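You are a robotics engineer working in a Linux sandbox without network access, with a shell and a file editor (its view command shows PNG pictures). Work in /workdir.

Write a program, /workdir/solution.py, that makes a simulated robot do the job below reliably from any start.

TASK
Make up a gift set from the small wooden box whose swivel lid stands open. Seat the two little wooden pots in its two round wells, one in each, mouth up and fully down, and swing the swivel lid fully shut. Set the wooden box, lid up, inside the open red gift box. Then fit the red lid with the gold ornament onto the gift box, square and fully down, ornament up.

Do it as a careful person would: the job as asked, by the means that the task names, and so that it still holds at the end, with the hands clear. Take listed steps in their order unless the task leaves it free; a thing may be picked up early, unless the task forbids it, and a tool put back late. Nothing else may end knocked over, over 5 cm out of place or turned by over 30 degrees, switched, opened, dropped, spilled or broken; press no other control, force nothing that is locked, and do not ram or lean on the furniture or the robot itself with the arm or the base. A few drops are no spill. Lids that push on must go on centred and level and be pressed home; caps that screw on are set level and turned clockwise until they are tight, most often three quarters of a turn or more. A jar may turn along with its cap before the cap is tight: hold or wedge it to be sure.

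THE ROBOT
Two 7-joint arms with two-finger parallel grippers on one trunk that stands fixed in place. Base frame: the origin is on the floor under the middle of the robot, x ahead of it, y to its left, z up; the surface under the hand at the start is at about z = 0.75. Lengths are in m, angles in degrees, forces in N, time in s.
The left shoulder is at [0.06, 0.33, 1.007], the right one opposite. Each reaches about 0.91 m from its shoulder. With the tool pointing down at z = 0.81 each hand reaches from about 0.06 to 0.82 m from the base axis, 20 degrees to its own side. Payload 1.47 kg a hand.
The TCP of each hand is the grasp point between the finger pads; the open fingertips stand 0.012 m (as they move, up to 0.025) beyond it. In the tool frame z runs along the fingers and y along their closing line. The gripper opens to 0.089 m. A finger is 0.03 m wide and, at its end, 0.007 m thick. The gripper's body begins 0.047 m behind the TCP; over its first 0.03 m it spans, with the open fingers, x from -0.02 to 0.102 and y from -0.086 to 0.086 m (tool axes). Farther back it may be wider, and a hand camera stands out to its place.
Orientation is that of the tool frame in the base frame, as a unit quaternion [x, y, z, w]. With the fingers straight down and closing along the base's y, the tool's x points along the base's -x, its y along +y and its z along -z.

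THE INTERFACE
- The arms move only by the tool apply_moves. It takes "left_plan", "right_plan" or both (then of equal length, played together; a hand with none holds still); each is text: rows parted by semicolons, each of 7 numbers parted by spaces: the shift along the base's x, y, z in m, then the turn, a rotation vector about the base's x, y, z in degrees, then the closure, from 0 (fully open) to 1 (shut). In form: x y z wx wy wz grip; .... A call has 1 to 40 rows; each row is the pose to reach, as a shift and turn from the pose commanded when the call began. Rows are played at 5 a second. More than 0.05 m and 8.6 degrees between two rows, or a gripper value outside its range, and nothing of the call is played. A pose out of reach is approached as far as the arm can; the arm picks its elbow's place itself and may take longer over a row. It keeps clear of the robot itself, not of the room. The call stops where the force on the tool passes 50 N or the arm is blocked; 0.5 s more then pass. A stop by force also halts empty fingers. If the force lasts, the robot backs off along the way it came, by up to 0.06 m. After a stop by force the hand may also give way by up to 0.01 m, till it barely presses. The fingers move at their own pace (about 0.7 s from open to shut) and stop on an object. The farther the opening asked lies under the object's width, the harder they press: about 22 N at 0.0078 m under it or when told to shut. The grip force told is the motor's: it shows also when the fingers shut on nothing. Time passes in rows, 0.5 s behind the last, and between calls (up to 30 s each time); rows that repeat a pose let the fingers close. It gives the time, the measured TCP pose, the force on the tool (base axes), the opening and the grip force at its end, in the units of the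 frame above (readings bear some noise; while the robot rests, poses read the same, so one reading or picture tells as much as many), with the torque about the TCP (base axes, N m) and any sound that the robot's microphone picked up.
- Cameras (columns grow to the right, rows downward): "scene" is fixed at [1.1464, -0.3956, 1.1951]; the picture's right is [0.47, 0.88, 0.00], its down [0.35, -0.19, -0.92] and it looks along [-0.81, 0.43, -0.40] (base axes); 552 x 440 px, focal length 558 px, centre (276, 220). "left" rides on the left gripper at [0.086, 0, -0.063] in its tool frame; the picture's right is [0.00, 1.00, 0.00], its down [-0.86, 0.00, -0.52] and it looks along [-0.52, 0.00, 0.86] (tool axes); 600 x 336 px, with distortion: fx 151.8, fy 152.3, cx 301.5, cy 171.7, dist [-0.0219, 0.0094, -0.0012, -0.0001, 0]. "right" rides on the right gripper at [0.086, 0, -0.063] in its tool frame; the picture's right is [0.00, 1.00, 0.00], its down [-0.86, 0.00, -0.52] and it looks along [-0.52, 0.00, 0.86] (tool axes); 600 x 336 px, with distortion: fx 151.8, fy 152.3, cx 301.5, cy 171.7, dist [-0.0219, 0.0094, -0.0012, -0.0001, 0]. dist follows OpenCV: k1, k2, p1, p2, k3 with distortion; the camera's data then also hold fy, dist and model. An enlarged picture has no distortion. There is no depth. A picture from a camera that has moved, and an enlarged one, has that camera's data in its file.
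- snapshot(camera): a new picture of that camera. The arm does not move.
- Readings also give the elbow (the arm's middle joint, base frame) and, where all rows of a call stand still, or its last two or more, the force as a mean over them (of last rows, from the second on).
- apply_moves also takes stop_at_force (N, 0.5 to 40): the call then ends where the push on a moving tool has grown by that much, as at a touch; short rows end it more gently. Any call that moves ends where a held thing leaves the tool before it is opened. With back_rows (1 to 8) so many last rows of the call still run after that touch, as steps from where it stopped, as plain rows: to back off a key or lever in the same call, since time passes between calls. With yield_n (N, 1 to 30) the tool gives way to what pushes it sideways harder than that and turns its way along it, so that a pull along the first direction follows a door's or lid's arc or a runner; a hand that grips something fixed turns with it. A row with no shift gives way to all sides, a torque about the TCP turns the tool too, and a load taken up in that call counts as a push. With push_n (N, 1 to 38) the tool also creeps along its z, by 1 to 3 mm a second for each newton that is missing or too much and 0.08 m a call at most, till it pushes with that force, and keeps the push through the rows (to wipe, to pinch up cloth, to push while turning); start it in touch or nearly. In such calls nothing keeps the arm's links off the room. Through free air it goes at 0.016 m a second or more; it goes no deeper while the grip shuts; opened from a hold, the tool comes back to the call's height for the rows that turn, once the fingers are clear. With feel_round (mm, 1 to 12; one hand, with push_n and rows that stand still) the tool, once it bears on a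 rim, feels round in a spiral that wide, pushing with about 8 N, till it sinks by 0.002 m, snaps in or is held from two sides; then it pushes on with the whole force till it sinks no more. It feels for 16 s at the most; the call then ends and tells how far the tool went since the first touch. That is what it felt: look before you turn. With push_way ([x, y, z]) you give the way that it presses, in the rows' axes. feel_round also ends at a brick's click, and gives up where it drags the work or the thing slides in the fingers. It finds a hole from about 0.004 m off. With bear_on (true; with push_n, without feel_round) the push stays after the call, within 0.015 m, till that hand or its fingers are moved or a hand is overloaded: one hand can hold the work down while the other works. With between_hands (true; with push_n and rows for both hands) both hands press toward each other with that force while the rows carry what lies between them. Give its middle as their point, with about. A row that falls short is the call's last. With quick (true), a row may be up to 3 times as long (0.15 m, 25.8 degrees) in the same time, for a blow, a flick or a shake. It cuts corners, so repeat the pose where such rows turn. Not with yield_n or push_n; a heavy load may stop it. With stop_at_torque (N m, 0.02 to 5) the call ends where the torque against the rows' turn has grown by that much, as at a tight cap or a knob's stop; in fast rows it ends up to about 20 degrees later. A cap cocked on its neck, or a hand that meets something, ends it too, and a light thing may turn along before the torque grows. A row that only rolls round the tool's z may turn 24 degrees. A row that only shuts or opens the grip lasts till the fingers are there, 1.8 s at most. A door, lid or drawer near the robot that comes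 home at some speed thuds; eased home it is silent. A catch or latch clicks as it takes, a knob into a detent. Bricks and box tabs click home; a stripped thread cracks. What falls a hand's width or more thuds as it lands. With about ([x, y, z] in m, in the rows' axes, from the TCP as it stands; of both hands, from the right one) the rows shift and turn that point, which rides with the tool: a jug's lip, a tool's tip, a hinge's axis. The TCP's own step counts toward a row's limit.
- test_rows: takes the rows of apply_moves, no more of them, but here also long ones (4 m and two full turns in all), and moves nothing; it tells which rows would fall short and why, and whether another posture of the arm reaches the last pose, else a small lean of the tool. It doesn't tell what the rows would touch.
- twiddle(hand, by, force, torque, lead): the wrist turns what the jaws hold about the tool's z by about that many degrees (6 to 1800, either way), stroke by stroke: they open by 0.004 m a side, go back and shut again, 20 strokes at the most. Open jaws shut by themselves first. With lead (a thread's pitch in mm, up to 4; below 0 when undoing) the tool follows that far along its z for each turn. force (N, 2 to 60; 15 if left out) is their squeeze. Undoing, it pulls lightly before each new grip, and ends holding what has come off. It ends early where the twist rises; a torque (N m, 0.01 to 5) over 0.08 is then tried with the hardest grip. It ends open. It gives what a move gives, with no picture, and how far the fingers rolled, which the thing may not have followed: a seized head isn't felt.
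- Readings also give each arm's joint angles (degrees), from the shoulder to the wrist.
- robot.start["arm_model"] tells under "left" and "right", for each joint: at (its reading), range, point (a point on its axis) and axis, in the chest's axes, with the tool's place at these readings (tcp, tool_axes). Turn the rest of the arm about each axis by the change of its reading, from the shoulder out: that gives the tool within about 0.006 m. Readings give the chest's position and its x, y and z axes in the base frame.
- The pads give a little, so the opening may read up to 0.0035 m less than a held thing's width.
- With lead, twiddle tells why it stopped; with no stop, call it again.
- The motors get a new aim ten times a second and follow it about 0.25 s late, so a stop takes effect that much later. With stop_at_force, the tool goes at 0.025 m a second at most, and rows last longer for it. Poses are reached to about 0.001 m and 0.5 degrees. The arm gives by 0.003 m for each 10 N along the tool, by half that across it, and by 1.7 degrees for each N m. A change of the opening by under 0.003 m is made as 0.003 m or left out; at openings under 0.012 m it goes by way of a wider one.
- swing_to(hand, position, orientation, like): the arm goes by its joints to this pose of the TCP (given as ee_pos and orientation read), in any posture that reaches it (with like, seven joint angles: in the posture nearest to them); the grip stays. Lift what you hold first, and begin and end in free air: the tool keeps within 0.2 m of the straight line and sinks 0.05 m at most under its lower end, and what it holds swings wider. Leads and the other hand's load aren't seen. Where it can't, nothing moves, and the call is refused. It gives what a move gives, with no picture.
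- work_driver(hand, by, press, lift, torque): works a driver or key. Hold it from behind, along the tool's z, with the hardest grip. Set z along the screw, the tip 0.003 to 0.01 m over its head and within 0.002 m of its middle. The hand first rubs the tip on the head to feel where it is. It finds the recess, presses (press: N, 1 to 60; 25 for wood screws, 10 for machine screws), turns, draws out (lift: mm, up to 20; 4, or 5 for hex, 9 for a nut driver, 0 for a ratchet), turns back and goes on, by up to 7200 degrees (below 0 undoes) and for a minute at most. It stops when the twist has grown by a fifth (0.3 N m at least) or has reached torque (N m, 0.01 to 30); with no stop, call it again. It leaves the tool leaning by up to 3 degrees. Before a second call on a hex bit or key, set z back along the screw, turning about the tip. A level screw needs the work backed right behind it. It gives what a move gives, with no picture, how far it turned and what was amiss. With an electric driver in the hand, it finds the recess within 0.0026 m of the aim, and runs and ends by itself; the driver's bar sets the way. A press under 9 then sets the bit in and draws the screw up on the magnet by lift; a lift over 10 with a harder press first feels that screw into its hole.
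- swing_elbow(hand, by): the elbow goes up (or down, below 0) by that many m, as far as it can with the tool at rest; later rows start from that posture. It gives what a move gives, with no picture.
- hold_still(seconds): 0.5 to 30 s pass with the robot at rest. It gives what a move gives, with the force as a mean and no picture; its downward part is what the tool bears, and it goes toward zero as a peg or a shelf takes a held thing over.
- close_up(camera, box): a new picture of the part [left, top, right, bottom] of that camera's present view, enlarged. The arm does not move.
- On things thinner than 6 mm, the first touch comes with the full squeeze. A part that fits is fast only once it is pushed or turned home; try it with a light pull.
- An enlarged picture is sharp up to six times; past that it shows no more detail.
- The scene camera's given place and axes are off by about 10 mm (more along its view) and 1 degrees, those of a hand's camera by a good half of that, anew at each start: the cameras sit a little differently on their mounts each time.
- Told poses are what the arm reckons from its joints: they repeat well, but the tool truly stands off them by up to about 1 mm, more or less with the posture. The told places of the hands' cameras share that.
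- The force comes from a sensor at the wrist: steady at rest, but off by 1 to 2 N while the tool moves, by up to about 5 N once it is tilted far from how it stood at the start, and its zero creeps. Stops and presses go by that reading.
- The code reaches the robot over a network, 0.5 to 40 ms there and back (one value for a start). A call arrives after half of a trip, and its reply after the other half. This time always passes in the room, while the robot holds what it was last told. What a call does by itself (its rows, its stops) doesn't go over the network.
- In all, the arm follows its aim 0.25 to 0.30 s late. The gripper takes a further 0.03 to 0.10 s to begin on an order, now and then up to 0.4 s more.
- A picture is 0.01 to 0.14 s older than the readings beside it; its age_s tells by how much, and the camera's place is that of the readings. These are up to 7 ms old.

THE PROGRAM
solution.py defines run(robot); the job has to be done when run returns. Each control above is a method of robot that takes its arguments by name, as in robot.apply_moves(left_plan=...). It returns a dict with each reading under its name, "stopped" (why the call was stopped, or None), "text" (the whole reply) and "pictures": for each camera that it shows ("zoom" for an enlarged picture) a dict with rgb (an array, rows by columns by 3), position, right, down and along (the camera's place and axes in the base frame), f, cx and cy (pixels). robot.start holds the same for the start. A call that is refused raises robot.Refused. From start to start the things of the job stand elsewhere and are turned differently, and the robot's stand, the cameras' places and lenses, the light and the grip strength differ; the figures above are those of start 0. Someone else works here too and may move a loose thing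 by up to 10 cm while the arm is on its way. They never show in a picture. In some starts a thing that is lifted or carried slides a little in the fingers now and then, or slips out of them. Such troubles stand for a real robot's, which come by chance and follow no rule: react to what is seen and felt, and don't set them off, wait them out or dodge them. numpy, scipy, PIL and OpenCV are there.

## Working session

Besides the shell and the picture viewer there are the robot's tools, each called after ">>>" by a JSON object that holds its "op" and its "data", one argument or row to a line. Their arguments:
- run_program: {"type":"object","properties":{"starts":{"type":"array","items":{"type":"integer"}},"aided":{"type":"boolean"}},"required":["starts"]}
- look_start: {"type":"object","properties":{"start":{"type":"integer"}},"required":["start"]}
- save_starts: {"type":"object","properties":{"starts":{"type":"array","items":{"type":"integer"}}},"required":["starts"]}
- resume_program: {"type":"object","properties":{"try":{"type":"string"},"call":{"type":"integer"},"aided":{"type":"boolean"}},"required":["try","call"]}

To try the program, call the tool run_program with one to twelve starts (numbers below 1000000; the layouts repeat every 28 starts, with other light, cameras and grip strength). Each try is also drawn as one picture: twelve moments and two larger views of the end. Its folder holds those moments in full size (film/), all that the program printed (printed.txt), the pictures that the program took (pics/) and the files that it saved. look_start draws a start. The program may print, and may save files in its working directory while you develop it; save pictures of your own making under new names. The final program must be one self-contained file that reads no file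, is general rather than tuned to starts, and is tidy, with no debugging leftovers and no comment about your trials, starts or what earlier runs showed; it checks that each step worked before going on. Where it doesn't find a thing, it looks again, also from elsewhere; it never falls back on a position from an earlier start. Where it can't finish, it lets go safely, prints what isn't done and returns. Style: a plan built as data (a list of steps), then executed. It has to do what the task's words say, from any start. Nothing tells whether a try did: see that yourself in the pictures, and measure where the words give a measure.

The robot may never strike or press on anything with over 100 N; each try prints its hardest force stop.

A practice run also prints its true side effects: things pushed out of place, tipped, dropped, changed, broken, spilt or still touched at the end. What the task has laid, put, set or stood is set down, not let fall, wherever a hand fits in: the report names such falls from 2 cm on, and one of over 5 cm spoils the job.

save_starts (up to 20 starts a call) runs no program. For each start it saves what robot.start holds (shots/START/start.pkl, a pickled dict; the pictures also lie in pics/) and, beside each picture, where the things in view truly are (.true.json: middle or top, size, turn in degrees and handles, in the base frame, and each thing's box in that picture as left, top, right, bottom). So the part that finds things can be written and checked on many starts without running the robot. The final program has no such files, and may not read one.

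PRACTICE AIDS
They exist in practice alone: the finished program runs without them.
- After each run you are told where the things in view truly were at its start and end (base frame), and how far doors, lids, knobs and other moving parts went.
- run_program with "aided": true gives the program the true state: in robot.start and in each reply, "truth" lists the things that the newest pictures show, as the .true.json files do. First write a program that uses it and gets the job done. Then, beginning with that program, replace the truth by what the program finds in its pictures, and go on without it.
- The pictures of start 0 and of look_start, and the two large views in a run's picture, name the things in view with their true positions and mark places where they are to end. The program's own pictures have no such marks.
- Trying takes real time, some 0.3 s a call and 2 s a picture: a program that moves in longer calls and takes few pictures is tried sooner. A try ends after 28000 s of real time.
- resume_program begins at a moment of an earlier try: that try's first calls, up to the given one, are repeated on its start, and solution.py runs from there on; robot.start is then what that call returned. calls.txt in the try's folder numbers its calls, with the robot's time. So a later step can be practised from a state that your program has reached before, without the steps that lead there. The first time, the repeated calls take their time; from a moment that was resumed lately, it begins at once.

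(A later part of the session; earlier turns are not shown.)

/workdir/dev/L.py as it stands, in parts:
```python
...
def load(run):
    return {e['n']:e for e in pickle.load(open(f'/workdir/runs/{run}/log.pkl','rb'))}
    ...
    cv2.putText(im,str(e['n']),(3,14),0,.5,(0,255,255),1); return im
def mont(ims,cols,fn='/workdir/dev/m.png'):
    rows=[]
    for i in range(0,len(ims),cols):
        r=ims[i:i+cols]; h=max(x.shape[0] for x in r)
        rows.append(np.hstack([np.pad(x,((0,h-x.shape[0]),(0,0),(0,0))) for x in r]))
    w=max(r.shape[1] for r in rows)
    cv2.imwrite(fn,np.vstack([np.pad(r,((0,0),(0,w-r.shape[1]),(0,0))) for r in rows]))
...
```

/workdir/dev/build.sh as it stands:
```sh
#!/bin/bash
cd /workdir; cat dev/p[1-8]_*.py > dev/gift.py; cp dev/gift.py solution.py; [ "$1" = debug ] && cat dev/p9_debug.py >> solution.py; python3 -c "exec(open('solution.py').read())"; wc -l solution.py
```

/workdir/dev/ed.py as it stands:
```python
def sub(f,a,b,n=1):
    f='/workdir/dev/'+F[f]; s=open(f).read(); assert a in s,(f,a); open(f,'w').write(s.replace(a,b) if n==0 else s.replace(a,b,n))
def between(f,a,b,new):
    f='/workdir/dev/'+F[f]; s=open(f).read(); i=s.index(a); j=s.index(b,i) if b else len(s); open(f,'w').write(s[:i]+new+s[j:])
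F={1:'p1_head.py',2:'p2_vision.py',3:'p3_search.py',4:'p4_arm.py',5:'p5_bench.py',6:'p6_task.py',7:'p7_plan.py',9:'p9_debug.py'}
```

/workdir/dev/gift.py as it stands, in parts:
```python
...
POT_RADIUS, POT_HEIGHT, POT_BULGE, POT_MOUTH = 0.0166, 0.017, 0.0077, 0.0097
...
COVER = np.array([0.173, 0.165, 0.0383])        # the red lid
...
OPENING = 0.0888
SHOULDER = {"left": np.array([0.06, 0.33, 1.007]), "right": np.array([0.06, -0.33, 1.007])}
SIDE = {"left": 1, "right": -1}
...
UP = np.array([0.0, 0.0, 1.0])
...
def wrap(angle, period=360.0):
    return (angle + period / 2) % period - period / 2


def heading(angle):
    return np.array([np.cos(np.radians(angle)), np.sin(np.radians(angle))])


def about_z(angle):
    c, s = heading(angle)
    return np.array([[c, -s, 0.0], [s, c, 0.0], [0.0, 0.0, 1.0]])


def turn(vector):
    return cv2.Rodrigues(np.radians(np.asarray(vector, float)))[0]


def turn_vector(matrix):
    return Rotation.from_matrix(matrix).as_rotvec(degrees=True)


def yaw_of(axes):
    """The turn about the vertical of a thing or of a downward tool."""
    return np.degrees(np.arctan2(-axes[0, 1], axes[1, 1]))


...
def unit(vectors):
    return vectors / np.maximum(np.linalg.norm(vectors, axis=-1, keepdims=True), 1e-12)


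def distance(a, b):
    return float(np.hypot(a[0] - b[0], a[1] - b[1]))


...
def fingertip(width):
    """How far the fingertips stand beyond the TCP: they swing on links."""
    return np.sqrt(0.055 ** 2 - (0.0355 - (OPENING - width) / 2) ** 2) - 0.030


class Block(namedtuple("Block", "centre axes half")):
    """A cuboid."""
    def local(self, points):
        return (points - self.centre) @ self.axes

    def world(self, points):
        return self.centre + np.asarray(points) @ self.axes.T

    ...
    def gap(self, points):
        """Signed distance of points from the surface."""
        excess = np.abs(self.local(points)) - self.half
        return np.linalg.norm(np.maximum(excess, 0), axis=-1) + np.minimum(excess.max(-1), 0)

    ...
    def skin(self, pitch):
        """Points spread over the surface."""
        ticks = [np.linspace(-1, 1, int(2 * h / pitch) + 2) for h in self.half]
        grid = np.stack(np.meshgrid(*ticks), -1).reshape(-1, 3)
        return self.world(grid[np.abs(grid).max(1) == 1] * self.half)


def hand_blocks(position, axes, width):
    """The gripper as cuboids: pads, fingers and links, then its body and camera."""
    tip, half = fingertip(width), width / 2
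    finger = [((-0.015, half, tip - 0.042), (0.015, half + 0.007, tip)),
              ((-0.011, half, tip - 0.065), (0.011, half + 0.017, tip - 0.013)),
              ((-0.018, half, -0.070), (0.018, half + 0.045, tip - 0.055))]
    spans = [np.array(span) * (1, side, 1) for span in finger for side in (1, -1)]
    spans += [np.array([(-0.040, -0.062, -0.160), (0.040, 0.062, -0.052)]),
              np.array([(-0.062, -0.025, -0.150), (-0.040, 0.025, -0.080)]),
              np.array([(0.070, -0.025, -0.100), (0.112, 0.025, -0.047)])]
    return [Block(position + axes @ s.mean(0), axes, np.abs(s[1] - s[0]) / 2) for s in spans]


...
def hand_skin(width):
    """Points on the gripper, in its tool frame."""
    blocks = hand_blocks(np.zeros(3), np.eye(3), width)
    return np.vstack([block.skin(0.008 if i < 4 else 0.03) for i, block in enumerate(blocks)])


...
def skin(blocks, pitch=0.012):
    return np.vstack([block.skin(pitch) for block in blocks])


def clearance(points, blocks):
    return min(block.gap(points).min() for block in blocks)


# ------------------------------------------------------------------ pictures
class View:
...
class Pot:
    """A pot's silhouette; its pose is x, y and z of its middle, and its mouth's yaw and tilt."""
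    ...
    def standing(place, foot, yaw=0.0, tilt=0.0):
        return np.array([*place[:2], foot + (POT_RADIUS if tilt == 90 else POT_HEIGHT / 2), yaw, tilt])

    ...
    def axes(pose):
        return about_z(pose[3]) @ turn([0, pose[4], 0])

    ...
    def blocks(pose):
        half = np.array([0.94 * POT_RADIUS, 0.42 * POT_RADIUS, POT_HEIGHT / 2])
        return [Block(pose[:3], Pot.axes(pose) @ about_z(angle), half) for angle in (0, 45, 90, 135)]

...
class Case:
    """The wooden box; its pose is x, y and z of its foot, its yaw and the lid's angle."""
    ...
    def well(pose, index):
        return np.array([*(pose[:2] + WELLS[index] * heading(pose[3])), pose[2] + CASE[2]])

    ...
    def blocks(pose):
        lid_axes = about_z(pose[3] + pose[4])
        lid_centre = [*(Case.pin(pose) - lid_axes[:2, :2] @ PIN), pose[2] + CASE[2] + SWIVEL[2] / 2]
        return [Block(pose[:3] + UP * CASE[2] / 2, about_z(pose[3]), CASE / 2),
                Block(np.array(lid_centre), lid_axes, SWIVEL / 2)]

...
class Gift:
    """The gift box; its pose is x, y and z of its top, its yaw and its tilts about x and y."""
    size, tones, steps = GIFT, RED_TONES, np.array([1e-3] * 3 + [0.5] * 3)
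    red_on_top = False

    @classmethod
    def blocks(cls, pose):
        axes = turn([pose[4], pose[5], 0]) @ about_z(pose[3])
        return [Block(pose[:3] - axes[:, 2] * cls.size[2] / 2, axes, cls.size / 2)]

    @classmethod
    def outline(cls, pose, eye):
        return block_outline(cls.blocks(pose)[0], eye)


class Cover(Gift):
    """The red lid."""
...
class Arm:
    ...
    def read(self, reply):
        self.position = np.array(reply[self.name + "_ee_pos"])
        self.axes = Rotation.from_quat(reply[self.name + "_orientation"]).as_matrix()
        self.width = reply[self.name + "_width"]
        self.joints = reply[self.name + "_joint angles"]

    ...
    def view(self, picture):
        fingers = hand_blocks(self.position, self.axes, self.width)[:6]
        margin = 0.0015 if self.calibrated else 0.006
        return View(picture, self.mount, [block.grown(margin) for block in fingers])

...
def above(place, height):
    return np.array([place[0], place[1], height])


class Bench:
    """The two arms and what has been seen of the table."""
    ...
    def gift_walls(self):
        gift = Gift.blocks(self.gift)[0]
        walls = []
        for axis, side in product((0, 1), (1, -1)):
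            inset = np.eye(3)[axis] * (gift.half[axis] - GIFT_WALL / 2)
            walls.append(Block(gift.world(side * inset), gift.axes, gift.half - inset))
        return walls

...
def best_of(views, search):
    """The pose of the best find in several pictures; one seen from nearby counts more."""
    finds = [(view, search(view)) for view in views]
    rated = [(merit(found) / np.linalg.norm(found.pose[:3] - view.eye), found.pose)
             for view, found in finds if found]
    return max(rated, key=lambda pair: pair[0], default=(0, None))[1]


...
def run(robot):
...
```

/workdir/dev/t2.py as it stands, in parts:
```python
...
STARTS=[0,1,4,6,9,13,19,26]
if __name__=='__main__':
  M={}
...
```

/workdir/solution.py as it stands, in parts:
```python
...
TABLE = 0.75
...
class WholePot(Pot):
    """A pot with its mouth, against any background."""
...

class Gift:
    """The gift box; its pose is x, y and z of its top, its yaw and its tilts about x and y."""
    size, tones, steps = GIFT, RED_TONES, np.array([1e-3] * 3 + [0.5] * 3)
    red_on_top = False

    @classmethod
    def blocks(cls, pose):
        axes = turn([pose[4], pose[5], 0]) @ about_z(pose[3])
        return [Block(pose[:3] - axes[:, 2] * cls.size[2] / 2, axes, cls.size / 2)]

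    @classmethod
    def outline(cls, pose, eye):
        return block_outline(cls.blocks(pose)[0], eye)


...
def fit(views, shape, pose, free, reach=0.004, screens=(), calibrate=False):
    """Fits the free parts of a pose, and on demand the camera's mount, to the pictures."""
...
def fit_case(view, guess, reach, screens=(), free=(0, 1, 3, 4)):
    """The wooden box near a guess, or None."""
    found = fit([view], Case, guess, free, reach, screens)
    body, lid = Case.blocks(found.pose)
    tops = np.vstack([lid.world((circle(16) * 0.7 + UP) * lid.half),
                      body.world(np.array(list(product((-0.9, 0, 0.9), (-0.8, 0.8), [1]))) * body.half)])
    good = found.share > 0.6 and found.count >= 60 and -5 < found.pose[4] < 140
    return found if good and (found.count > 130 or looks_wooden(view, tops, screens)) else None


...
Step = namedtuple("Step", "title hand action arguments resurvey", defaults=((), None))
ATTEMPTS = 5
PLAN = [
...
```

>>> {"op": "run_program", "data": {
  "starts": [0,2,3],
  "aided": true
}}

```text
start 0: the program crashed; ended at 29 s after 25 calls; force stops 0; side effects: none; picture: runs/017_start0/film.png
truly, at the start (base frame, m): wooden pot middle [0.471, -0.08, 0.758], turned 67.0 degrees; pin end well top [0.557, -0.254, 0.752], turned 66.0 degrees; wooden pot middle [0.593, -0.143, 0.758], turned 8.0 degrees; free end well top [0.575, -0.212, 0.752], turned 66.0 degrees; swivel lid middle [0.523, -0.306, 0.78], turned to 120.0 degrees (shut 0.0, open 135.0); filled wooden box middle [0.566, -0.233, 0.763], turned 66.0 degrees; red gift box top [0.62, -0.02, 0.753], turned 90.0 degrees; red gift box lid middle [0.651, 0.239, 0.777], turned 45.0 degrees; red gift box middle [0.62, -0.02, 0.77], turned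 90.0 degrees; wrapped parcel middle [0.813, 0.092, 0.801], turned 89.0 degrees; wrapped parcel middle [0.81, -0.015, 0.801], turned 91.0 degrees; wrapped parcel middle [0.811, 0.09, 0.767], turned 89.0 degrees; wrapped parcel middle [0.806, -0.131, 0.834], turned 92.0 degrees; wrapped parcel middle [0.81, -0.017, 0.767], turned 90.0 degrees; wrapped parcel middle [0.806, -0.13, 0.801], turned 92.0 degrees
truly, at the end (base frame, m): wooden pot middle [0.471, -0.08, 0.758], turned 67.0 degrees; pin end well top [0.557, -0.254, 0.752], turned 66.0 degrees; wooden pot middle [0.593, -0.143, 0.758], turned 8.0 degrees; free end well top [0.575, -0.212, 0.752], turned 66.0 degrees; swivel lid middle [0.523, -0.306, 0.78], turned to 120.0 degrees (shut 0.0, open 135.0); filled wooden box middle [0.566, -0.233, 0.763], turned 66.0 degrees; red gift box top [0.62, -0.02, 0.753], turned 90.0 degrees; red gift box lid middle [0.651, 0.239, 0.777], turned 45.0 degrees; wrapped parcel middle [0.816, -0.337, 0.868], turned 93.0 degrees; wrapped parcel middle [0.815, -0.338, 0.834], turned 93.0 degrees; wrapped parcel middle [0.813, -0.338, 0.801], turned 92.0 degrees; wrapped parcel middle [0.811, -0.338, 0.767], turned 93.0 degrees; wrapped parcel middle [0.81, -0.234, 0.834], turned 92.0 degrees; wrapped parcel middle [0.809, -0.233, 0.801], turned 91.0 degrees; wrapped parcel middle [0.807, -0.233, 0.767], turned 92.0 degrees; swivel lid middle [0.874, -0.58, 0.866], turned to 0.0 degrees (shut 0.0, open 135.0)
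truly, parts that move: swivel lid turns from 0 (shut) to 135 (open) degrees: 120 at the start, 120 to 120 on the way, 120 at the end; swivel lid turns from 0 (shut) to 135 (open) degrees: 120 at the start, 120 to 120 on the way, 120 at the end; swivel lid turns from 0 (shut) to 135 (open) degrees: 0 at the start, 0 to 0 on the way, 0 at the end
cpu 13
Traceback (most recent call last):
  File "solution.py", line 1483, in run
    try: _run(spy)
         ~~~~^^^^^
  File "solution.py", line 1440, in run
    while remaining and carry_out(bench, remaining[0]):
                        ~~~~~~~~~^^^^^^^^^^^^^^^^^^^^^
  File "solution.py", line 1420, in carry_out
    step.action(bench, arm, *step.arguments)
    ~~~~~~~~~~~^^^^^^^^^^^^^^^^^^^^^^^^^^^^^
  File "solution.py", line 1151, in find_wooden_things
    finds = [(merit(found) / np.linalg.norm(found.pose - view.eye), found.pose)
                                            ~~~~~~~~~~~^~~~~~~~~~
ValueError: operands could not be broadcast together with shapes (5,) (3,)

start 2: the program crashed; ended at 29 s after 25 calls; force stops 0; side effects: none; picture: runs/017_start2/film.png
truly, at the start (base frame, m): wooden pot middle [0.499, -0.38, 0.758], turned -105.0 degrees; pin end well top [0.618, -0.225, 0.752], turned 55.0 degrees; wooden pot middle [0.655, -0.33, 0.758], turned 6.0 degrees; free end well top [0.644, -0.188, 0.752], turned 55.0 degrees; swivel lid middle [0.574, -0.269, 0.78], turned to 120.0 degrees (shut 0.0, open 135.0); filled wooden box middle [0.631, -0.207, 0.763], turned 55.0 degrees; red gift box top [0.62, 0.03, 0.753], turned 90.0 degrees; red gift box lid middle [0.538, 0.288, 0.777], turned -174.0 degrees; red gift box middle [0.62, 0.03, 0.77], turned 90.0 degrees; wrapped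 parcel middle [0.806, -0.081, 0.834], turned 92.0 degrees; wrapped parcel middle [0.81, 0.035, 0.801], turned 91.0 degrees; wrapped parcel middle [0.806, -0.08, 0.801], turned 92.0 degrees; wrapped parcel middle [0.813, 0.142, 0.801], turned 89.0 degrees; wrapped parcel middle [0.81, 0.033, 0.767], turned 90.0 degrees; wrapped parcel middle [0.804, -0.079, 0.767], turned 93.0 degrees; wrapped parcel middle [0.811, 0.14, 0.767], turned 89.0 degrees
truly, at the end (base frame, m): wooden pot middle [0.499, -0.38, 0.758], turned -105.0 degrees; pin end well top [0.618, -0.225, 0.752], turned 55.0 degrees; wooden pot middle [0.655, -0.33, 0.758], turned 6.0 degrees; free end well top [0.644, -0.188, 0.752], turned 55.0 degrees; swivel lid middle [0.574, -0.269, 0.78], turned to 120.0 degrees (shut 0.0, open 135.0); filled wooden box middle [0.631, -0.207, 0.763], turned 55.0 degrees; red gift box top [0.62, 0.03, 0.753], turned 90.0 degrees; red gift box lid middle [0.538, 0.288, 0.777], turned -174.0 degrees; wrapped parcel middle [0.816, -0.287, 0.868], turned 93.0 degrees; wrapped parcel middle [0.815, -0.288, 0.834], turned 93.0 degrees; wrapped parcel middle [0.813, -0.288, 0.801], turned 92.0 degrees; wrapped parcel middle [0.811, -0.288, 0.767], turned 93.0 degrees; swivel lid middle [0.874, -0.53, 0.866], turned to 0.0 degrees (shut 0.0, open 135.0); wrapped parcel middle [0.81, -0.184, 0.834], turned 92.0 degrees; wrapped parcel middle [0.87, -0.284, 0.834], turned 92.0 degrees; cut sheet of wrapping foil middle [0.53, -0.75, 0.75], its own corners [[0.624, -0.825, 0.751], [0.616, -0.665, 0.751], [0.436, -0.675, 0.75], [0.445, -0.834, 0.75]], 100% lying open
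truly, parts that move: swivel lid turns from 0 (shut) to 135 (open) degrees: 120 at the start, 120 to 120 on the way, 120 at the end; swivel lid turns from 0 (shut) to 135 (open) degrees: 120 at the start, 120 to 120 on the way, 120 at the end; swivel lid turns from 0 (shut) to 135 (open) degrees: 0 at the start, 0 to 0 on the way, 0 at the end
cpu 13
Traceback (most recent call last):
  File "solution.py", line 1483, in run
    try: _run(spy)
         ~~~~^^^^^
  File "solution.py", line 1440, in run
    while remaining and carry_out(bench, remaining[0]):
                        ~~~~~~~~~^^^^^^^^^^^^^^^^^^^^^
  File "solution.py", line 1420, in carry_out
    step.action(bench, arm, *step.arguments)
    ~~~~~~~~~~~^^^^^^^^^^^^^^^^^^^^^^^^^^^^^
  File "solution.py", line 1151, in find_wooden_things
    finds = [(merit(found) / np.linalg.norm(found.pose - view.eye), found.pose)
                                            ~~~~~~~~~~~^~~~~~~~~~
ValueError: operands could not be broadcast together with shapes (5,) (3,)

start 3: the program crashed; ended at 29 s after 25 calls; force stops 0; side effects: none; picture: runs/017_start3/film.png
truly, at the start (base frame, m): wooden pot middle [0.557, -0.217, 0.758], turned 87.0 degrees; pin end well top [0.658, -0.198, 0.752], turned -51.0 degrees; wooden pot middle [0.447, 0.125, 0.758], turned 27.0 degrees; free end well top [0.686, -0.234, 0.752], turned -51.0 degrees; swivel lid middle [0.628, -0.144, 0.78], turned to 120.0 degrees (shut 0.0, open 135.0); filled wooden box middle [0.672, -0.216, 0.763], turned -51.0 degrees; red gift box top [0.62, 0.08, 0.753], turned 90.0 degrees; red gift box lid middle [0.523, 0.308, 0.777], turned -85.0 degrees; red gift box middle [0.62, 0.08, 0.77], turned 90.0 degrees; wrapped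 parcel middle [0.816, -0.237, 0.868], turned 93.0 degrees; wrapped parcel middle [0.809, -0.134, 0.834], turned 92.0 degrees; wrapped parcel middle [0.815, -0.238, 0.834], turned 93.0 degrees
truly, at the end (base frame, m): wooden pot middle [0.557, -0.217, 0.758], turned 87.0 degrees; pin end well top [0.658, -0.198, 0.752], turned -51.0 degrees; wooden pot middle [0.447, 0.125, 0.758], turned 27.0 degrees; free end well top [0.686, -0.234, 0.752], turned -51.0 degrees; swivel lid middle [0.628, -0.144, 0.78], turned to 120.0 degrees (shut 0.0, open 135.0); filled wooden box middle [0.672, -0.216, 0.763], turned -51.0 degrees; red gift box top [0.62, 0.08, 0.753], turned 90.0 degrees; red gift box lid middle [0.523, 0.308, 0.777], turned -85.0 degrees; wrapped parcel middle [0.816, -0.237, 0.868], turned 93.0 degrees; cut sheet of wrapping foil middle [0.53, -0.7, 0.75], its own corners [[0.624, -0.775, 0.751], [0.616, -0.615, 0.751], [0.436, -0.625, 0.75], [0.445, -0.784, 0.75]], 100% lying open; swivel lid middle [0.874, -0.48, 0.866], turned to 0.0 degrees (shut 0.0, open 135.0); wrapped parcel middle [0.815, -0.238, 0.834], turned 93.0 degrees; wrapped parcel middle [0.813, -0.238, 0.801], turned 92.0 degrees; wrapped parcel middle [0.811, -0.238, 0.767], turned 93.0 degrees; swivel lid middle [0.895, -0.563, 0.866], turned to -0.0 degrees (shut 0.0, open 135.0); wrapped parcel middle [0.87, -0.234, 0.834], turned 92.0 degrees
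truly, parts that move: swivel lid turns from 0 (shut) to 135 (open) degrees: 120 at the start, 120 to 120 on the way, 120 at the end; swivel lid turns from 0 (shut) to 135 (open) degrees: 120 at the start, 120 to 120 on the way, 120 at the end; swivel lid turns from 0 (shut) to 135 (open) degrees: 0 at the start, 0 to 0 on the way, 0 at the end; swivel lid turns from 0 (shut) to 135 (open) degrees: -0 at the start, -0 to -0 on the way, -0 at the end
cpu 13
Traceback (most recent call last):
  File "solution.py", line 1483, in run
    try: _run(spy)
         ~~~~^^^^^
  File "solution.py", line 1440, in run
    while remaining and carry_out(bench, remaining[0]):
                        ~~~~~~~~~^^^^^^^^^^^^^^^^^^^^^
  File "solution.py", line 1420, in carry_out
    step.action(bench, arm, *step.arguments)
    ~~~~~~~~~~~^^^^^^^^^^^^^^^^^^^^^^^^^^^^^
  File "solution.py", line 1151, in find_wooden_things
    finds = [(merit(found) / np.linalg.norm(found.pose - view.eye), found.pose)
                                            ~~~~~~~~~~~^~~~~~~~~~
ValueError: operands could not be broadcast together with shapes (5,) (3,)
```

```bash
cd /workdir; cat dev/summ.py; nproc; python3 - <<'EOF'
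import sys; sys.path.insert(0,'dev')
from ed import *
sub(6,'np.linalg.norm(found.pose - view.eye)','np.linalg.norm(found.pose[:3] - view.eye)')
EOF
cat > dev/mock.py <<'EOF'
"""Kinematic stand-in for the robot: checks the program's logic and planning only."""
import sys,pickle,json,glob,io,contextlib,traceback,os
os.environ['OMP_NUM_THREADS']='1'; os.environ['OPENBLAS_NUM_THREADS']='1'
sys.path.insert(0,'/workdir/dev')
import gift as G
from gift import *
cv2.setNumThreads(1)
def layout(n):
    T={}
    for k in (n%28,n%28+28):
        for f in glob.glob(f'/workdir/shots/{k}/**/*.true.json',recursive=True):
            d=json.load(open(f)); d=d if isinstance(d,list) else d.get('things',d)
            for t in d:
                if 'centre' in t and t['centre'][0]<.8 and t['centre'][2]<.79: T[t['name'],tuple(t['centre'])]=t
    g=lambda nm:[t for (a,_),t in T.items() if a==nm]
    c,gi,co=g('filled wooden box')[0],g('red gift box')[0],g('red gift box lid')[0]
    return (np.array([*c['centre'][:2],.75,c['yaw'],120.]),np.array([*gi['centre'][:2],.79,90.,0,0]),
            np.array([*co['centre'][:2],.75+COVER[2],co['yaw'],0,0]),[Pot.standing(t['centre'],.75) for t in g('wooden pot')][:2])
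class Mock:
    class Refused(Exception): pass
    def __init__(s,n,events=(),verbose=False):
        s.rng=np.random.default_rng(n); s.start=pickle.load(open(f'/workdir/shots/{n%28}/start.pkl','rb'))
        s.case,s.gift,s.cover,s.pots=layout(n); s.front=s.gift[0]-.2; s.back=s.gift[0]+.16
        s.H={}; s.notes=[]; s.events=dict(events); s.n=0; s.v=verbose
        for h in SIDE:
            p=np.array(s.start[h+'_ee_pos']); R=Rotation.from_quat(s.start[h+'_orientation']).as_matrix(); c=s.start['pictures'][h]; c['dist']=[0]*5
            s.H[h]=dict(p=p,R=R,w=OPENING,held=None,cp=R.T@(c['position']-p),cR=R.T@np.stack([c[k] for k in('right','down','along')],1),m=s.rng.normal(0,1,6)*([.003]*3+[.3]*3),run=0)
    def note(s,t):
        if not s.notes or s.notes[-1].split(' ',1)[1]!=t: s.notes.append(f'{s.n} {t}'); s.v and print('  #',s.notes[-1],'>'.join(f.name for f in traceback.extract_stack() if f.filename.endswith('gift.py')))
    def walls(s):
        b=Bench.__new__(Bench); b.gift=s.gift; return b.gift_walls()
    def knob(s):
        b=Cover.blocks(s.cover)[0]; return Block(b.world([0,0,b.half[2]+.008]),b.axes,np.array([.0085,.0085,.008]))
    def things(s):
        return {'case':Case.blocks(s.case),'gift':s.walls(),'cover':Cover.blocks(s.cover)+[s.knob()],0:Pot.blocks(s.pots[0]),1:Pot.blocks(s.pots[1]),
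                'stock':[Block(np.array([s.back+.1,0,.75]),np.eye(3),np.array([.1,.45,.135]))]}
    def pose(s,k): return s.pots[k] if k in(0,1) else getattr(s,k)
    def inside(s,k): return [i for i in(0,1) if k in('case','gift') and Case.blocks(s.case)[0].gap(s.pots[i][:3])<0 and (k=='case' or s.case[2]>.752)]+(['case'] if k=='gift' and abs(s.case[2]-.754)<1e-4 else [])
    def shift(s,k,d,dy=0,c=None):
        c=s.pose(k)[:3].copy() if c is None else c
        for j in [k]+s.inside(k):
            p=s.pose(j); p[:3]=c+about_z(dy)@(p[:3]-c)+d; p[3]+=dy
    def support(s,k):
        p=s.pose(k); g=Gift.blocks(s.gift)[0]; z=.754 if g.gap(above(p,.77))<0 else .75
        if k=='cover':
            if distance(p,s.gift)>.16: return .75
            return .794-COVER[2] if distance(p,s.gift)<.003 and abs(wrap(p[3]-s.gift[3],180))<1.2 else .79
        if k in(0,1):
            b,l=Case.blocks(s.case)
            if p[2]>l.centre[2] and l.gap(above(p,l.centre[2]))<0: return s.case[2]+.0327
            if b.gap(above(p,b.centre[2]))<0: return s.case[2]+(.0025 if min(distance(p,Case.well(s.case,i)) for i in(0,1))<.004 else .026)
        return z
    def bottom(s,k):
        p=s.pose(k)
        if k in(0,1): t=np.radians(p[4]); return p[2]-(.0089*abs(np.sin(t))+np.hypot(.0077*np.sin(t),.0085*np.cos(t)))
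        return p[2]-(COVER[2] if k=='cover' else 0)
    def settle(s,k):
        if k in(0,1): s.pots[k][4]=0 if s.pots[k][4]<70 else 90 if s.pots[k][4]<110 else 180
        d=s.support(k)-s.bottom(k); s.shift(k,UP*d); return -d
    def displace(s,k,r):
        for _ in range(200):
            d=np.array([*heading(s.rng.uniform(0,360))*s.rng.uniform(.3,1)*r,0]); dy=s.rng.uniform(-20,20); s.shift(k,d,dy); T=s.things()
            if s.pose(k)[0]>s.front+(.02 if k in(0,1) else .05) and clearance(skin(T[k]),[b for j in T if j!=k and j not in s.inside(k) for b in T[j]]+(Gift.blocks(s.gift) if k!='gift' else []))>.002 and not (k=='gift' and any(s.support(j)==.754 and s.bottom(j)<.752 for j in(0,1,'case'))): return
            s.shift(k,-d,-dy)
    def reply(s,stopped=None):
        r={'stopped':stopped,'text':'','clock':s.n}
        for h,H in s.H.items():
            w=H['p']-SHOULDER[h]; j=(SIDE[h]*(yaw_of(H['R'])-np.degrees(np.arctan2(w[1],w[0]))))%360-180
            r.update({h+'_ee_pos':H['p'].tolist(),h+'_orientation':Rotation.from_matrix(H['R']).as_quat(),h+'_width':H['w'],h+'_joint angles':[0]*6+[j],h+'_force':[0,0,0]})
        return r
    def step(s,h,p,R,guard):
        H=s.H[h]; k=H['held']; dR=R@H['R'].T; dy=wrap(yaw_of(R)-yaw_of(H['R'])); old=H['p']; d=p-old
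        wr=p-R[:,2]*.15; 
        if np.hypot(max(distance(wr,SHOULDER[h])-.076,0),wr[2]+.097-1.007)>.655: s.note('out of reach'); return 'short'
        if k=='lid': s.case[4]=max(s.case[4]+dy,0)
        elif k in(0,1):
            q=s.pots[k]; a=dR@Pot.axes(q)[:,2]; q[:3]=p+dR@(q[:3]-old); q[3:]=np.degrees([np.arctan2(a[1],a[0]),np.arccos(np.clip(a[2],-1,1))])
        elif k is not None: q=s.pose(k); s.shift(k,p+dR@(q[:3]-old)-q[:3],dy)
        H['p'],H['R']=p,R
        if abs(s.reply()[h+'_joint angles'][6])>176: s.note('WRIST LIMIT')
        for j in list(s.events):
            if j[0]=='move' and j[1]!=k and distance(p,s.pose(j[1]))<.05 and p[2]<s.events[j]: del s.events[j]; s.displace(j[1],.1); s.note(f'moved {j[1]}')
            if j[0]=='slip' and j[1]==k:
                H['run']+=np.linalg.norm(d)
                if H['run']>s.events[j][0]:
                    e=s.events.pop(j); H['held']=None; H['w']-=.01
                    if k in(0,1): s.pots[k][3:]=s.rng.uniform(0,360),e[1]
                    if len(e)>2: q=s.pose(k); s.shift(k,np.array([*e[2](s)[:2],q[2]])-q[:3]); s.settle(k)
                    else: s.shift(k,UP*(.75-s.bottom(k))); s.displace(k,.08)
                    s.note(f'slipped {k}'); return 'left'
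        if k not in(None,'lid') and s.bottom(k)<s.support(k)-2e-4 and d[2]<1e-5:
            if not guard or s.bottom(k)<s.support(k)-.003: s.note(f'LOAD {k} RAMMED')
            if guard: return 'force'
        if p[2]<.93:
            pts=p+hand_skin(round(H['w'],3))@R.T
            if pts[:,2].min()<.75:
                s.note('TABLE'); 
                if guard and d[2]<0: return 'force'
            for j,bl in s.things().items():
                if j==k or (k=='lid' and j in('case',0,1)): continue
                q=pts
                if j=='case': q=pts[np.min([np.linalg.norm(pts[:,:2]-Case.well(s.case,i)[:2],axis=1) for i in(0,1)],0)>.019]
                if clearance(q,bl)<-2e-4:
                    if j in(0,1) and s.pots[j][4]==90 and abs(d[2])<1e-4:
                        s.pots[j][4]=0 if d[:2]@heading(s.pots[j][3])<0 else 180
                        if j not in s.inside('case'): s.pots[j][:2]+=unit(d[:2])*.017
                        s.settle(j); s.note('toppled'); continue
                    if not(j in s.inside('case') and H['w']<.01): s.note(f'HIT {j}')
                    if guard and d[2]<1e-5: return 'force'
                if k not in(None,'lid') and abs(d[2])<.3*np.linalg.norm(d) and j not in s.inside(k) and (k,j)!=('cover','gift') and (k,j) not in((0,'case'),(1,'case')) and not(k=='cover' and j in s.inside('gift')) and clearance(skin(s.things()[k],.02),bl)<-5e-4: s.note(f'LOAD HIT {j}')
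    def fingers(s,h,w):
        H=s.H[h]; k=H['held']
        if k is not None:
            if w>H['w']:
                H['held']=None; H['w']=w
                if k!='lid' and s.settle(k)>.024: s.note(f'DROPPED {k}')
            return
        if w<H['w']:
            b,l=Case.blocks(s.case); kn=s.knob()
            for k,c,wd,ln,top in [(i,s.pots[i][:3],.033,.015,0) for i in(0,1) if i not in s.inside('case')]+[('case',b.centre,.048,.05,.013),('lid',l.centre,.048,.05,.003),('cover',kn.centre,.024,.012,.006)]:
                q=(c-H['p'])@H['R']
                if abs(q[0])<ln and abs(q[1])<H['w']/2-wd/2+.001 and -.02<q[2]<fingertip(wd)+top and w<wd<H['w']:
                    H['held'],H['w'],H['run']=k,wd,0
                    if k!='lid': s.shift(k,-H['R'][:,1]*q[1])
                    return
        H['w']=w
    def apply_moves(s,left_plan=None,right_plan=None,stop_at_force=None,**kw):
        s.n+=1; h='left' if left_plan else 'right'; H=s.H[h]; p0,R0=H['p'],H['R']; rows=np.array([r.split() for r in (left_plan or right_plan).split(';')],float)
        assert len(rows)<=40 and rows[:,6].min()>=0 and rows[:,6].max()<=1,'bad rows'
        for r in rows:
            p,R=p0+r[:3],turn(r[3:6])@R0; a,A=H['p'],H['R']; tv=turn_vector(R@A.T)
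            assert np.linalg.norm(p-a)<.05 and np.linalg.norm(tv)<8.6,'row too long'
            s.fingers(h,(1-r[6])*OPENING); m=int(np.linalg.norm(p-a)/(.001 if stop_at_force else .01))+1
            for t in np.arange(1,m+1)/m:
                why=s.step(h,a+t*(p-a),turn(t*tv)@A,stop_at_force)
                if why: return s.reply(None if why=='short' else why)
        return s.reply()
    def test_rows(s,**kw): return {'text':'all rows are reached'}
    def hold_still(s,seconds): s.n+=1; return s.reply()
    def swing_to(s,hand,position,orientation,like):
        s.n+=1; H=s.H[hand]
        if H['held'] is not None: s.note('SWING WITH LOAD')
        H['p'],H['R']=np.array(position),Rotation.from_quat(orientation).as_matrix(); return s.reply()
    def render(s,h,f,fy,cx,cy,W,Ht):
        s.n+=1; H=s.H[h]; pos=H['p']+H['R']@H['cp']; A=H['R']@H['cR']; e=pos+A@H['m'][:3]; B=A@turn(H['m'][3:])
        u,v=np.meshgrid(np.arange(W)+.5,np.arange(Ht)+.5); D=unit(np.stack([(u-cx)/f,(v-cy)/fy,u*0+1],-1).reshape(-1,3)@B.T)
        t=np.where(D[:,2]<-.01,(.75-e[2])/np.minimum(D[:,2],-.01),9); x=e[0]+t*D[:,0]
        C=np.tile(np.array([105.,95,80]),(len(D),1)); C[x<s.front+.008]=(200,170,110); C[(x<s.front)|(t>2)]=(80,82,95)
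        def near(c,r): q=c-e; return np.flatnonzero((q@q-(D@q)**2<r*r))
        def box(b,col,hole=False):
            i=near(b.centre,np.linalg.norm(b.half)); o=b.local(e); d=D[i]@b.axes+1e-12; a,c=(-b.half-o)/d,(b.half-o)/d; lo=np.minimum(a,c); en=lo.max(1)
            ok=(en<np.maximum(a,c).min(1))&(en>0)&(en<t[i]); i,en,top=i[ok],en[ok],lo[ok].argmax(1)==2
            t[i]=en; C[i]=np.array(col)*np.where(top,1,.8)[:,None]
            for w in(0,1) if hole else ():
                c=Case.well(s.case,w)[:2]; j=i[top&(np.linalg.norm(e[:2]+en[:,None]*D[i,:2]-c,axis=1)<.019)]; C[j]=(95,75,45)
                d=D[j,:2]; q=e[:2]-c; aa=(d*d).sum(1); bb=d@q; t[j]=(-bb+np.sqrt(np.abs(bb*bb-aa*(q@q-.019**2))))/aa
        T=s.things(); box(T['case'][0],(200,170,125),True); box(T['case'][1],(210,180,135)); box(T['stock'][0],(10,110,170))
        for b in T['gift']+T['cover'][:1]: box(b,(150,15,30))
        box(T['cover'][1],(190,160,60)); box(Block(above(s.gift,.752),about_z(s.gift[3]),np.array([.08,.076,.002])),(230,215,170))
        for b in hand_blocks(H['p'],H['R'],H['w'])[:4]: box(b,(25,25,25))
        for p in s.pots:
            i=near(p[:3],.018); ax=Pot.axes(p); o=(e-p[:3])@ax; d=D[i]@ax; k=np.full(len(i),np.linalg.norm(o)-.018)
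            for _ in range(30):
                q=o+k[:,None]*d; r=np.hypot(q[:,0],q[:,1]); sd=np.hypot(np.maximum(r-.0089,0),q[:,2]*.0077/.0085)-.0077; k+=sd
            ok=(sd<1e-4)&(k<t[i]); t[i[ok]]=k[ok]; C[i[ok]]=np.where(((r<POT_MOUTH)&(q[:,2]>0))[ok,None],(110,90,50),(220,195,135))
        im=cv2.GaussianBlur(C.reshape(Ht,W,3).astype(np.uint8),(0,0),.7); s.last=im
        return dict(rgb=im,position=pos,right=A[:,0],down=A[:,1],along=A[:,2],f=f,fy=fy,cx=cx,cy=cy)
    def snapshot(s,camera):
        c=s.start['pictures'][camera]; return {'pictures':{camera:s.render(camera,c['f'],c['fy'],c['cx'],c['cy'],600,336)}}
    def close_up(s,camera,box):
        c=s.start['pictures'][camera]; k=min(600/(box[2]-box[0]),336/(box[3]-box[1]))
        return {'pictures':{'zoom':s.render(camera,c['f']*k,c['fy']*k,(c['cx']-box[0])*k,(c['cy']-box[1])*k,int((box[2]-box[0])*k),int((box[3]-box[1])*k))}}
    def ok(s):
        return (len(s.inside('case'))==2 and all(p[4]==0 for p in s.pots) and s.case[4]<2 and abs(s.case[2]-.754)<1e-3 and s.cover[2]<.795 and distance(s.cover,s.gift)<.004)
def events(n,kind):
    r=np.random.default_rng(n+999); K=[0,1,'case','gift','cover']; E={}
    for k in kind.split('+'):
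        if k=='move': E['move',K[r.integers(5)]]=r.choice([.9,.86,.835])
        if k.startswith('move:'): E['move',k[5:] if k[5:] in K else int(k[5:])]=r.choice([.89,.86,.835])
        if k=='slip': E['slip',[0,1,'case','cover'][r.integers(4)]]=(r.uniform(.04,.15),0)
        if k in('side','flip'): E['slip',int(r.integers(2))]=(r.uniform(.04,.1),90 if k=='side' else 180)
        if k.startswith('ingift'): d=r.uniform(-.058,.058,2); E['slip',0]=(.06,int(k[6:] or 0),lambda s:s.gift[:2]+d)
        if k.startswith('onlid'): E['slip',0]=(.06,int(k[5:] or 0),lambda s:Case.blocks(s.case)[1].centre)
        if k=='inwell': E['slip',0]=(.06,90,lambda s:max((Case.well(s.case,i) for i in(0,1)),key=lambda w:distance(w,s.pots[1])))
        if k=='caseingift': E['slip','case']=(.2,0,lambda s:s.gift)
        if k=='coveronrim': E['slip','cover']=(.1,0,lambda s:s.gift+.01)
    return E
def one(a,verbose=False):
    n,kind=a
    try: m=Mock(n,events(n,kind),verbose)
    except IndexError: return f'{n} (no layout)'
    if len(m.pots)<2: return f'{n} (no layout)'
    o=io.StringIO()
    try:
        with contextlib.redirect_stdout(sys.stdout if verbose else o): G.run(m)
    except Exception: o.write('CRASH '+' '.join(traceback.format_exc().split('\n')[-7:]))
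    msg=[l.split(': ')[-1] if not l.startswith(('CRASH','Not')) else l[:40 if l[0]=='N' else 900] for l in o.getvalue().split('\n') if l and not l.startswith('The gift')]
    bad=[x for x in m.notes if x.split()[1].isupper() or 'reach' in x]
    if verbose: cv2.imwrite('/workdir/dev/m.png',m.last[...,::-1]); print(np.round(m.case,3),np.round(m.gift,3),np.round(m.cover,3),np.round(m.pots,3),m.front)
    return f"{n} ok" if m.ok() and not bad and (kind!='none' or not msg) else f"\n{n} {'ok' if m.ok() else 'FAIL'} {m.notes[:6]} {list(dict.fromkeys(msg))}\n"
if __name__=='__main__':
    kind=sys.argv[1]; N=range(int(sys.argv[2]),int(sys.argv[3])) if len(sys.argv)>3 else None
    if N is None: print(one((int(sys.argv[2]),kind),True))
    else:
        from multiprocessing import Pool
        R=Pool().map(one,[(n,kind) for n in N],1); print(kind,sum(r.endswith(' ok') for r in R),'clean of',len(R),''.join(r for r in R if not r.endswith(' ok')).replace('\n\n','\n'))
EOF
dev/build.sh debug; time python3 dev/mock.py none 0
```

```text
import json,pickle,sys
for s in range(40):
    T={}
    seen={}
    for c in ['scene','left','right']:
        for t in json.load(open(f'shots/{s}/pics/000_{c}.true.json'))['things']:
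            key=(t['name'],tuple(t.get('centre',t.get('top'))))
            T[key]=t
            if 'box' in t: seen.setdefault(key,[]).append(c[0])
    d=pickle.load(open(f'shots/{s}/start.pkl','rb'))
    print('==',s,d['left_ee_pos'],d['right_ee_pos'],d['chest position'],d['pictures']['scene']['position'],d['pictures']['left']['f'])
    for k,t in T.items():
        if 'parcel' in k[0] or 'well' in k[0] or 'top' in t: continue
        print('   ',k[0],k[1],t.get('size'),t.get('yaw'),t.get('now',''),t.get('foot_top_z',''),''.join(seen.get(k,[])))
2
1485 solution.py
set the wooden box in the gift box: the wooden box is not where it was
set the wooden box in the gift box: the gift box, the wooden box or a pot is nowhere to be seen
set the wooden box in the gift box: the gift box, the wooden box or a pot is nowhere to be seen
set the wooden box in the gift box: the gift box, the wooden box or a pot is nowhere to be seen
set the wooden box in the gift box: the gift box, the wooden box or a pot is nowhere to be seen
Not done: set the wooden box in the gift box; calibrate the left camera; find the red lid; fit the red lid on the gift box
[ 6.2000e-01 -2.0000e-02  7.5400e-01  8.9765e+01  0.0000e+00] [ 6.2e-01 -2.0e-02  7.9e-01  9.0e+01  0.0e+00  0.0e+00] [ 0.651  0.239  0.788 45.     0.     0.   ] [[ 6.2000e-01 -4.3000e-02  7.6500e-01  2.3765e+01  0.0000e+00]
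 [ 6.2000e-01  2.0000e-03  7.6500e-01  2.3765e+01  0.0000e+00]] 0.42

0 FAIL [] []

real	3m47.085s
user	3m41.232s
sys	0m0.548s
```

```bash
cd /workdir; python3 - <<'EOF'
import sys; sys.path.insert(0,'dev')
from ed import *
sub(2,'class Gift:','''class BoxedCase(Case):
    """The wooden box against any background, such as the gift box's pale lining."""
    tones = WholePot.tones


class Gift:''')
sub(3,'found = fit([view], Case, guess, free, reach, screens)','found = fit([view], Case if guess[2] == TABLE else BoxedCase, guess, free, reach, screens)')
EOF
dev/build.sh debug; sed -i 's/^ATTEMPTS = 5/ATTEMPTS = 3/' solution.py; cd dev; time python3 -m cProfile -s tottime mock.py none 0 | head -32 | cut -c1-130
```

```text
1490 solution.py
The gift set is made up.
[ 6.2000e-01 -2.0000e-02  7.5400e-01  8.9765e+01  0.0000e+00] [ 6.2e-01 -2.0e-02  7.9e-01  9.0e+01  0.0e+00  0.0e+00] [ 6.2000e-01
 [ 6.2000e-01  2.0000e-03  7.6500e-01  2.3765e+01  0.0000e+00]] 0.42
0 ok
         4905593 function calls (4890114 primitive calls) in 27.363 seconds

   Ordered by: internal time

   ncalls  tottime  percall  cumtime  percall filename:lineno(function)
     2724   10.167    0.004   10.167    0.004 {filter2D}
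   213336    4.706    0.000    4.706    0.000 {method 'reduce' of 'numpy.ufunc' objects}
    26274    1.128    0.000    3.977    0.000 gift.py:108(hides)
      518    0.835    0.002    2.241    0.004 mock.py:150(box)
    16976    0.668    0.000    1.294    0.000 gift.py:238(block_outline)
    91921    0.583    0.000    0.583    0.000 gift.py:94(local)
       31    0.576    0.019   13.700    0.442 gift.py:452(sweep)
    25157    0.508    0.000    0.894    0.000 gift.py:167(project)
     2431    0.459    0.000    2.561    0.001 gift.py:377(match_edges)
    10956    0.362    0.000    0.362    0.000 {remap}
      592    0.341    0.001    0.387    0.001 mock.py:149(near)
       37    0.338    0.009    2.926    0.079 mock.py:144(render)
      425    0.311    0.001    5.420    0.013 gift.py:405(fit)
    51154    0.284    0.000    0.324    0.000 shape_base.py:380(stack)
    63246    0.264    0.000    0.301    0.000 gift.py:46(heading)
    35440    0.222    0.000    0.823    0.000 _linalg.py:2623(norm)
    42261    0.205    0.000    0.205    0.000 {Rodrigues}
    21878    0.198    0.000    0.919    0.000 gift.py:103(gap)
     4168    0.196    0.000   10.858    0.003 {built-in method builtins.sum}
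   163270    0.134    0.000    0.134    0.000 {built-in method numpy.array}
    56474    0.133    0.000    0.470    0.000 gift.py:50(about_z)
    26816    0.129    0.000    0.135    0.000 gift.py:97(world)
     8169    0.112    0.000    0.378    0.000 numeric.py:1556(cross)
real	0m27.720s
user	0m27.050s
sys	0m0.193s
```

>>> {"op": "run_program", "data": {
  "starts": [0,2,3],
  "aided": true
}}

```text
start 0: the program ran to its end; ended at 238 s after 155 calls; force stops 0; side effects: none; picture: runs/018_start0/film.png
truly, at the start (base frame, m): wooden pot middle [0.471, -0.08, 0.758], turned 67.0 degrees; pin end well top [0.557, -0.254, 0.752], turned 66.0 degrees; wooden pot middle [0.593, -0.143, 0.758], turned 8.0 degrees; free end well top [0.575, -0.212, 0.752], turned 66.0 degrees; swivel lid middle [0.523, -0.306, 0.78], turned to 120.0 degrees (shut 0.0, open 135.0); filled wooden box middle [0.566, -0.233, 0.763], turned 66.0 degrees; red gift box top [0.62, -0.02, 0.753], turned 90.0 degrees; red gift box lid middle [0.651, 0.239, 0.777], turned 45.0 degrees; red gift box middle [0.62, -0.02, 0.77], turned 90.0 degrees; wrapped parcel middle [0.813, 0.092, 0.801], turned 89.0 degrees; wrapped parcel middle [0.81, -0.015, 0.801], turned 91.0 degrees; wrapped parcel middle [0.811, 0.09, 0.767], turned 89.0 degrees; wrapped parcel middle [0.806, -0.131, 0.834], turned 92.0 degrees; wrapped parcel middle [0.81, -0.017, 0.767], turned 90.0 degrees; wrapped parcel middle [0.806, -0.13, 0.801], turned 92.0 degrees
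truly, at the end (base frame, m): pin end well top [0.62, -0.042, 0.756], turned 90.0 degrees; free end well top [0.62, 0.003, 0.756], turned 90.0 degrees; swivel lid middle [0.62, -0.02, 0.784], turned to 0.1 degrees (shut 0.0, open 135.0); filled wooden box middle [0.62, -0.02, 0.767], turned 90.0 degrees; red gift box top [0.62, -0.02, 0.753], turned 90.0 degrees; red gift box lid middle [0.62, 0.176, 0.777], turned 90.0 degrees; cut sheet of wrapping foil middle [0.53, -0.8, 0.75], its own corners [[0.624, -0.875, 0.751], [0.616, -0.715, 0.751], [0.436, -0.725, 0.75], [0.445, -0.884, 0.75]], 100% lying open
truly, parts that move: swivel lid turns from 0 (shut) to 135 (open) degrees: 120 at the start, -0 to 120 on the way, 0.1 at the end; swivel lid turns from 0 (shut) to 135 (open) degrees: 120 at the start, 120 to 120 on the way, 120 at the end; swivel lid turns from 0 (shut) to 135 (open) degrees: 0 at the start, 0 to 0 on the way, 0 at the end
fit the red lid on the gift box: the gift box is not where it was
fit the red lid on the gift box: the fingers did not close on the red lid
fit the red lid on the gift box: the fingers did not close on the red lid
Not done: fit the red lid on the gift box
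cpu 35

start 2: the program ran to its end; ended at 280 s after 127 calls; force stops 0; side effects: none; picture: runs/018_start2/film.png
truly, at the start (base frame, m): wooden pot middle [0.499, -0.38, 0.758], turned -105.0 degrees; pin end well top [0.618, -0.225, 0.752], turned 55.0 degrees; wooden pot middle [0.655, -0.33, 0.758], turned 6.0 degrees; free end well top [0.644, -0.188, 0.752], turned 55.0 degrees; swivel lid middle [0.574, -0.269, 0.78], turned to 120.0 degrees (shut 0.0, open 135.0); filled wooden box middle [0.631, -0.207, 0.763], turned 55.0 degrees; red gift box top [0.62, 0.03, 0.753], turned 90.0 degrees; red gift box lid middle [0.538, 0.288, 0.777], turned -174.0 degrees; red gift box middle [0.62, 0.03, 0.77], turned 90.0 degrees; wrapped parcel middle [0.806, -0.081, 0.834], turned 92.0 degrees; wrapped parcel middle [0.81, 0.035, 0.801], turned 91.0 degrees; wrapped parcel middle [0.806, -0.08, 0.801], turned 92.0 degrees; wrapped parcel middle [0.813, 0.142, 0.801], turned 89.0 degrees; wrapped parcel middle [0.81, 0.033, 0.767], turned 90.0 degrees; wrapped parcel middle [0.804, -0.079, 0.767], turned 93.0 degrees; wrapped parcel middle [0.811, 0.14, 0.767], turned 89.0 degrees
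truly, at the end (base frame, m): wooden pot middle [0.618, -0.225, 0.761], turned -92.0 degrees; pin end well top [0.618, -0.225, 0.752], turned 55.0 degrees; wooden pot middle [0.639, -0.192, 0.768], turned -31.0 degrees; free end well top [0.644, -0.188, 0.752], turned 55.0 degrees; swivel lid middle [0.575, -0.269, 0.78], turned to 120.0 degrees (shut 0.0, open 135.0); filled wooden box middle [0.631, -0.207, 0.763], turned 55.0 degrees; red gift box top [0.62, 0.03, 0.753], turned 90.0 degrees; red gift box lid middle [0.538, 0.288, 0.777], turned -174.0 degrees; cut sheet of wrapping foil middle [0.53, -0.75, 0.75], its own corners [[0.624, -0.825, 0.751], [0.616, -0.665, 0.751], [0.436, -0.675, 0.75], [0.445, -0.834, 0.75]], 100% lying open
truly, parts that move: swivel lid turns from 0 (shut) to 135 (open) degrees: 120 at the start, 120 to 120 on the way, 120 at the end; swivel lid turns from 0 (shut) to 135 (open) degrees: 120 at the start, 120 to 120 on the way, 120 at the end; swivel lid turns from 0 (shut) to 135 (open) degrees: 0 at the start, 0 to 0 on the way, 0 at the end; swivel lid turns from 0 (shut) to 135 (open) degrees: -0 at the start, -0 to -0 on the way, -0 at the end
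seat a pot in the other well: the pot does not stand mouth up on the floor of its well
seat a pot in the other well: the gift box, the wooden box or a pot is nowhere to be seen
seat a pot in the other well: the gift box, the wooden box or a pot is nowhere to be seen
Not done: seat a pot in the other well; swing the swivel lid shut; set the wooden box in the gift box; calibrate the left camera; find the red lid; fit the red lid on the gift box
cpu 130

start 3: the program ran to its end; ended at 107 s after 65 calls; force stops 0; side effects: none; picture: runs/018_start3/film.png
truly, at the start (base frame, m): wooden pot middle [0.557, -0.217, 0.758], turned 87.0 degrees; pin end well top [0.658, -0.198, 0.752], turned -51.0 degrees; wooden pot middle [0.447, 0.125, 0.758], turned 27.0 degrees; free end well top [0.686, -0.234, 0.752], turned -51.0 degrees; swivel lid middle [0.628, -0.144, 0.78], turned to 120.0 degrees (shut 0.0, open 135.0); filled wooden box middle [0.672, -0.216, 0.763], turned -51.0 degrees; red gift box top [0.62, 0.08, 0.753], turned 90.0 degrees; red gift box lid middle [0.523, 0.308, 0.777], turned -85.0 degrees; red gift box middle [0.62, 0.08, 0.77], turned 90.0 degrees; wrapped parcel middle [0.816, -0.237, 0.868], turned 93.0 degrees; wrapped parcel middle [0.809, -0.134, 0.834], turned 92.0 degrees; wrapped parcel middle [0.815, -0.238, 0.834], turned 93.0 degrees
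truly, at the end (base frame, m): wooden pot middle [0.557, -0.217, 0.758], turned 87.0 degrees; pin end well top [0.658, -0.198, 0.752], turned -51.0 degrees; wooden pot middle [0.447, 0.125, 0.758], turned 27.0 degrees; free end well top [0.686, -0.234, 0.752], turned -51.0 degrees; swivel lid middle [0.628, -0.144, 0.78], turned to 120.0 degrees (shut 0.0, open 135.0); filled wooden box middle [0.672, -0.216, 0.763], turned -51.0 degrees; red gift box top [0.62, 0.08, 0.753], turned 90.0 degrees; red gift box lid middle [0.523, 0.308, 0.777], turned -85.0 degrees; cut sheet of wrapping foil middle [0.53, -0.7, 0.75], its own corners [[0.624, -0.775, 0.751], [0.616, -0.615, 0.751], [0.436, -0.625, 0.75], [0.445, -0.784, 0.75]], 100% lying open
truly, parts that move: swivel lid turns from 0 (shut) to 135 (open) degrees: 120 at the start, 120 to 120 on the way, 120 at the end; swivel lid turns from 0 (shut) to 135 (open) degrees: 120 at the start, 120 to 120 on the way, 120 at the end; swivel lid turns from 0 (shut) to 135 (open) degrees: 0 at the start, 0 to 0 on the way, 0 at the end; swivel lid turns from 0 (shut) to 135 (open) degrees: -0 at the start, -0 to -0 on the way, -0 at the end
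seat a pot in the well by the pin: the thing does not stay put
seat a pot in the well by the pin: the thing does not stay put
seat a pot in the well by the pin: the thing does not stay put
Not done: seat a pot in the well by the pin; seat a pot in the other well; swing the swivel lid shut; set the wooden box in the gift box; calibrate the left camera; find the red lid; fit the red lid on the gift box
cpu 33
```

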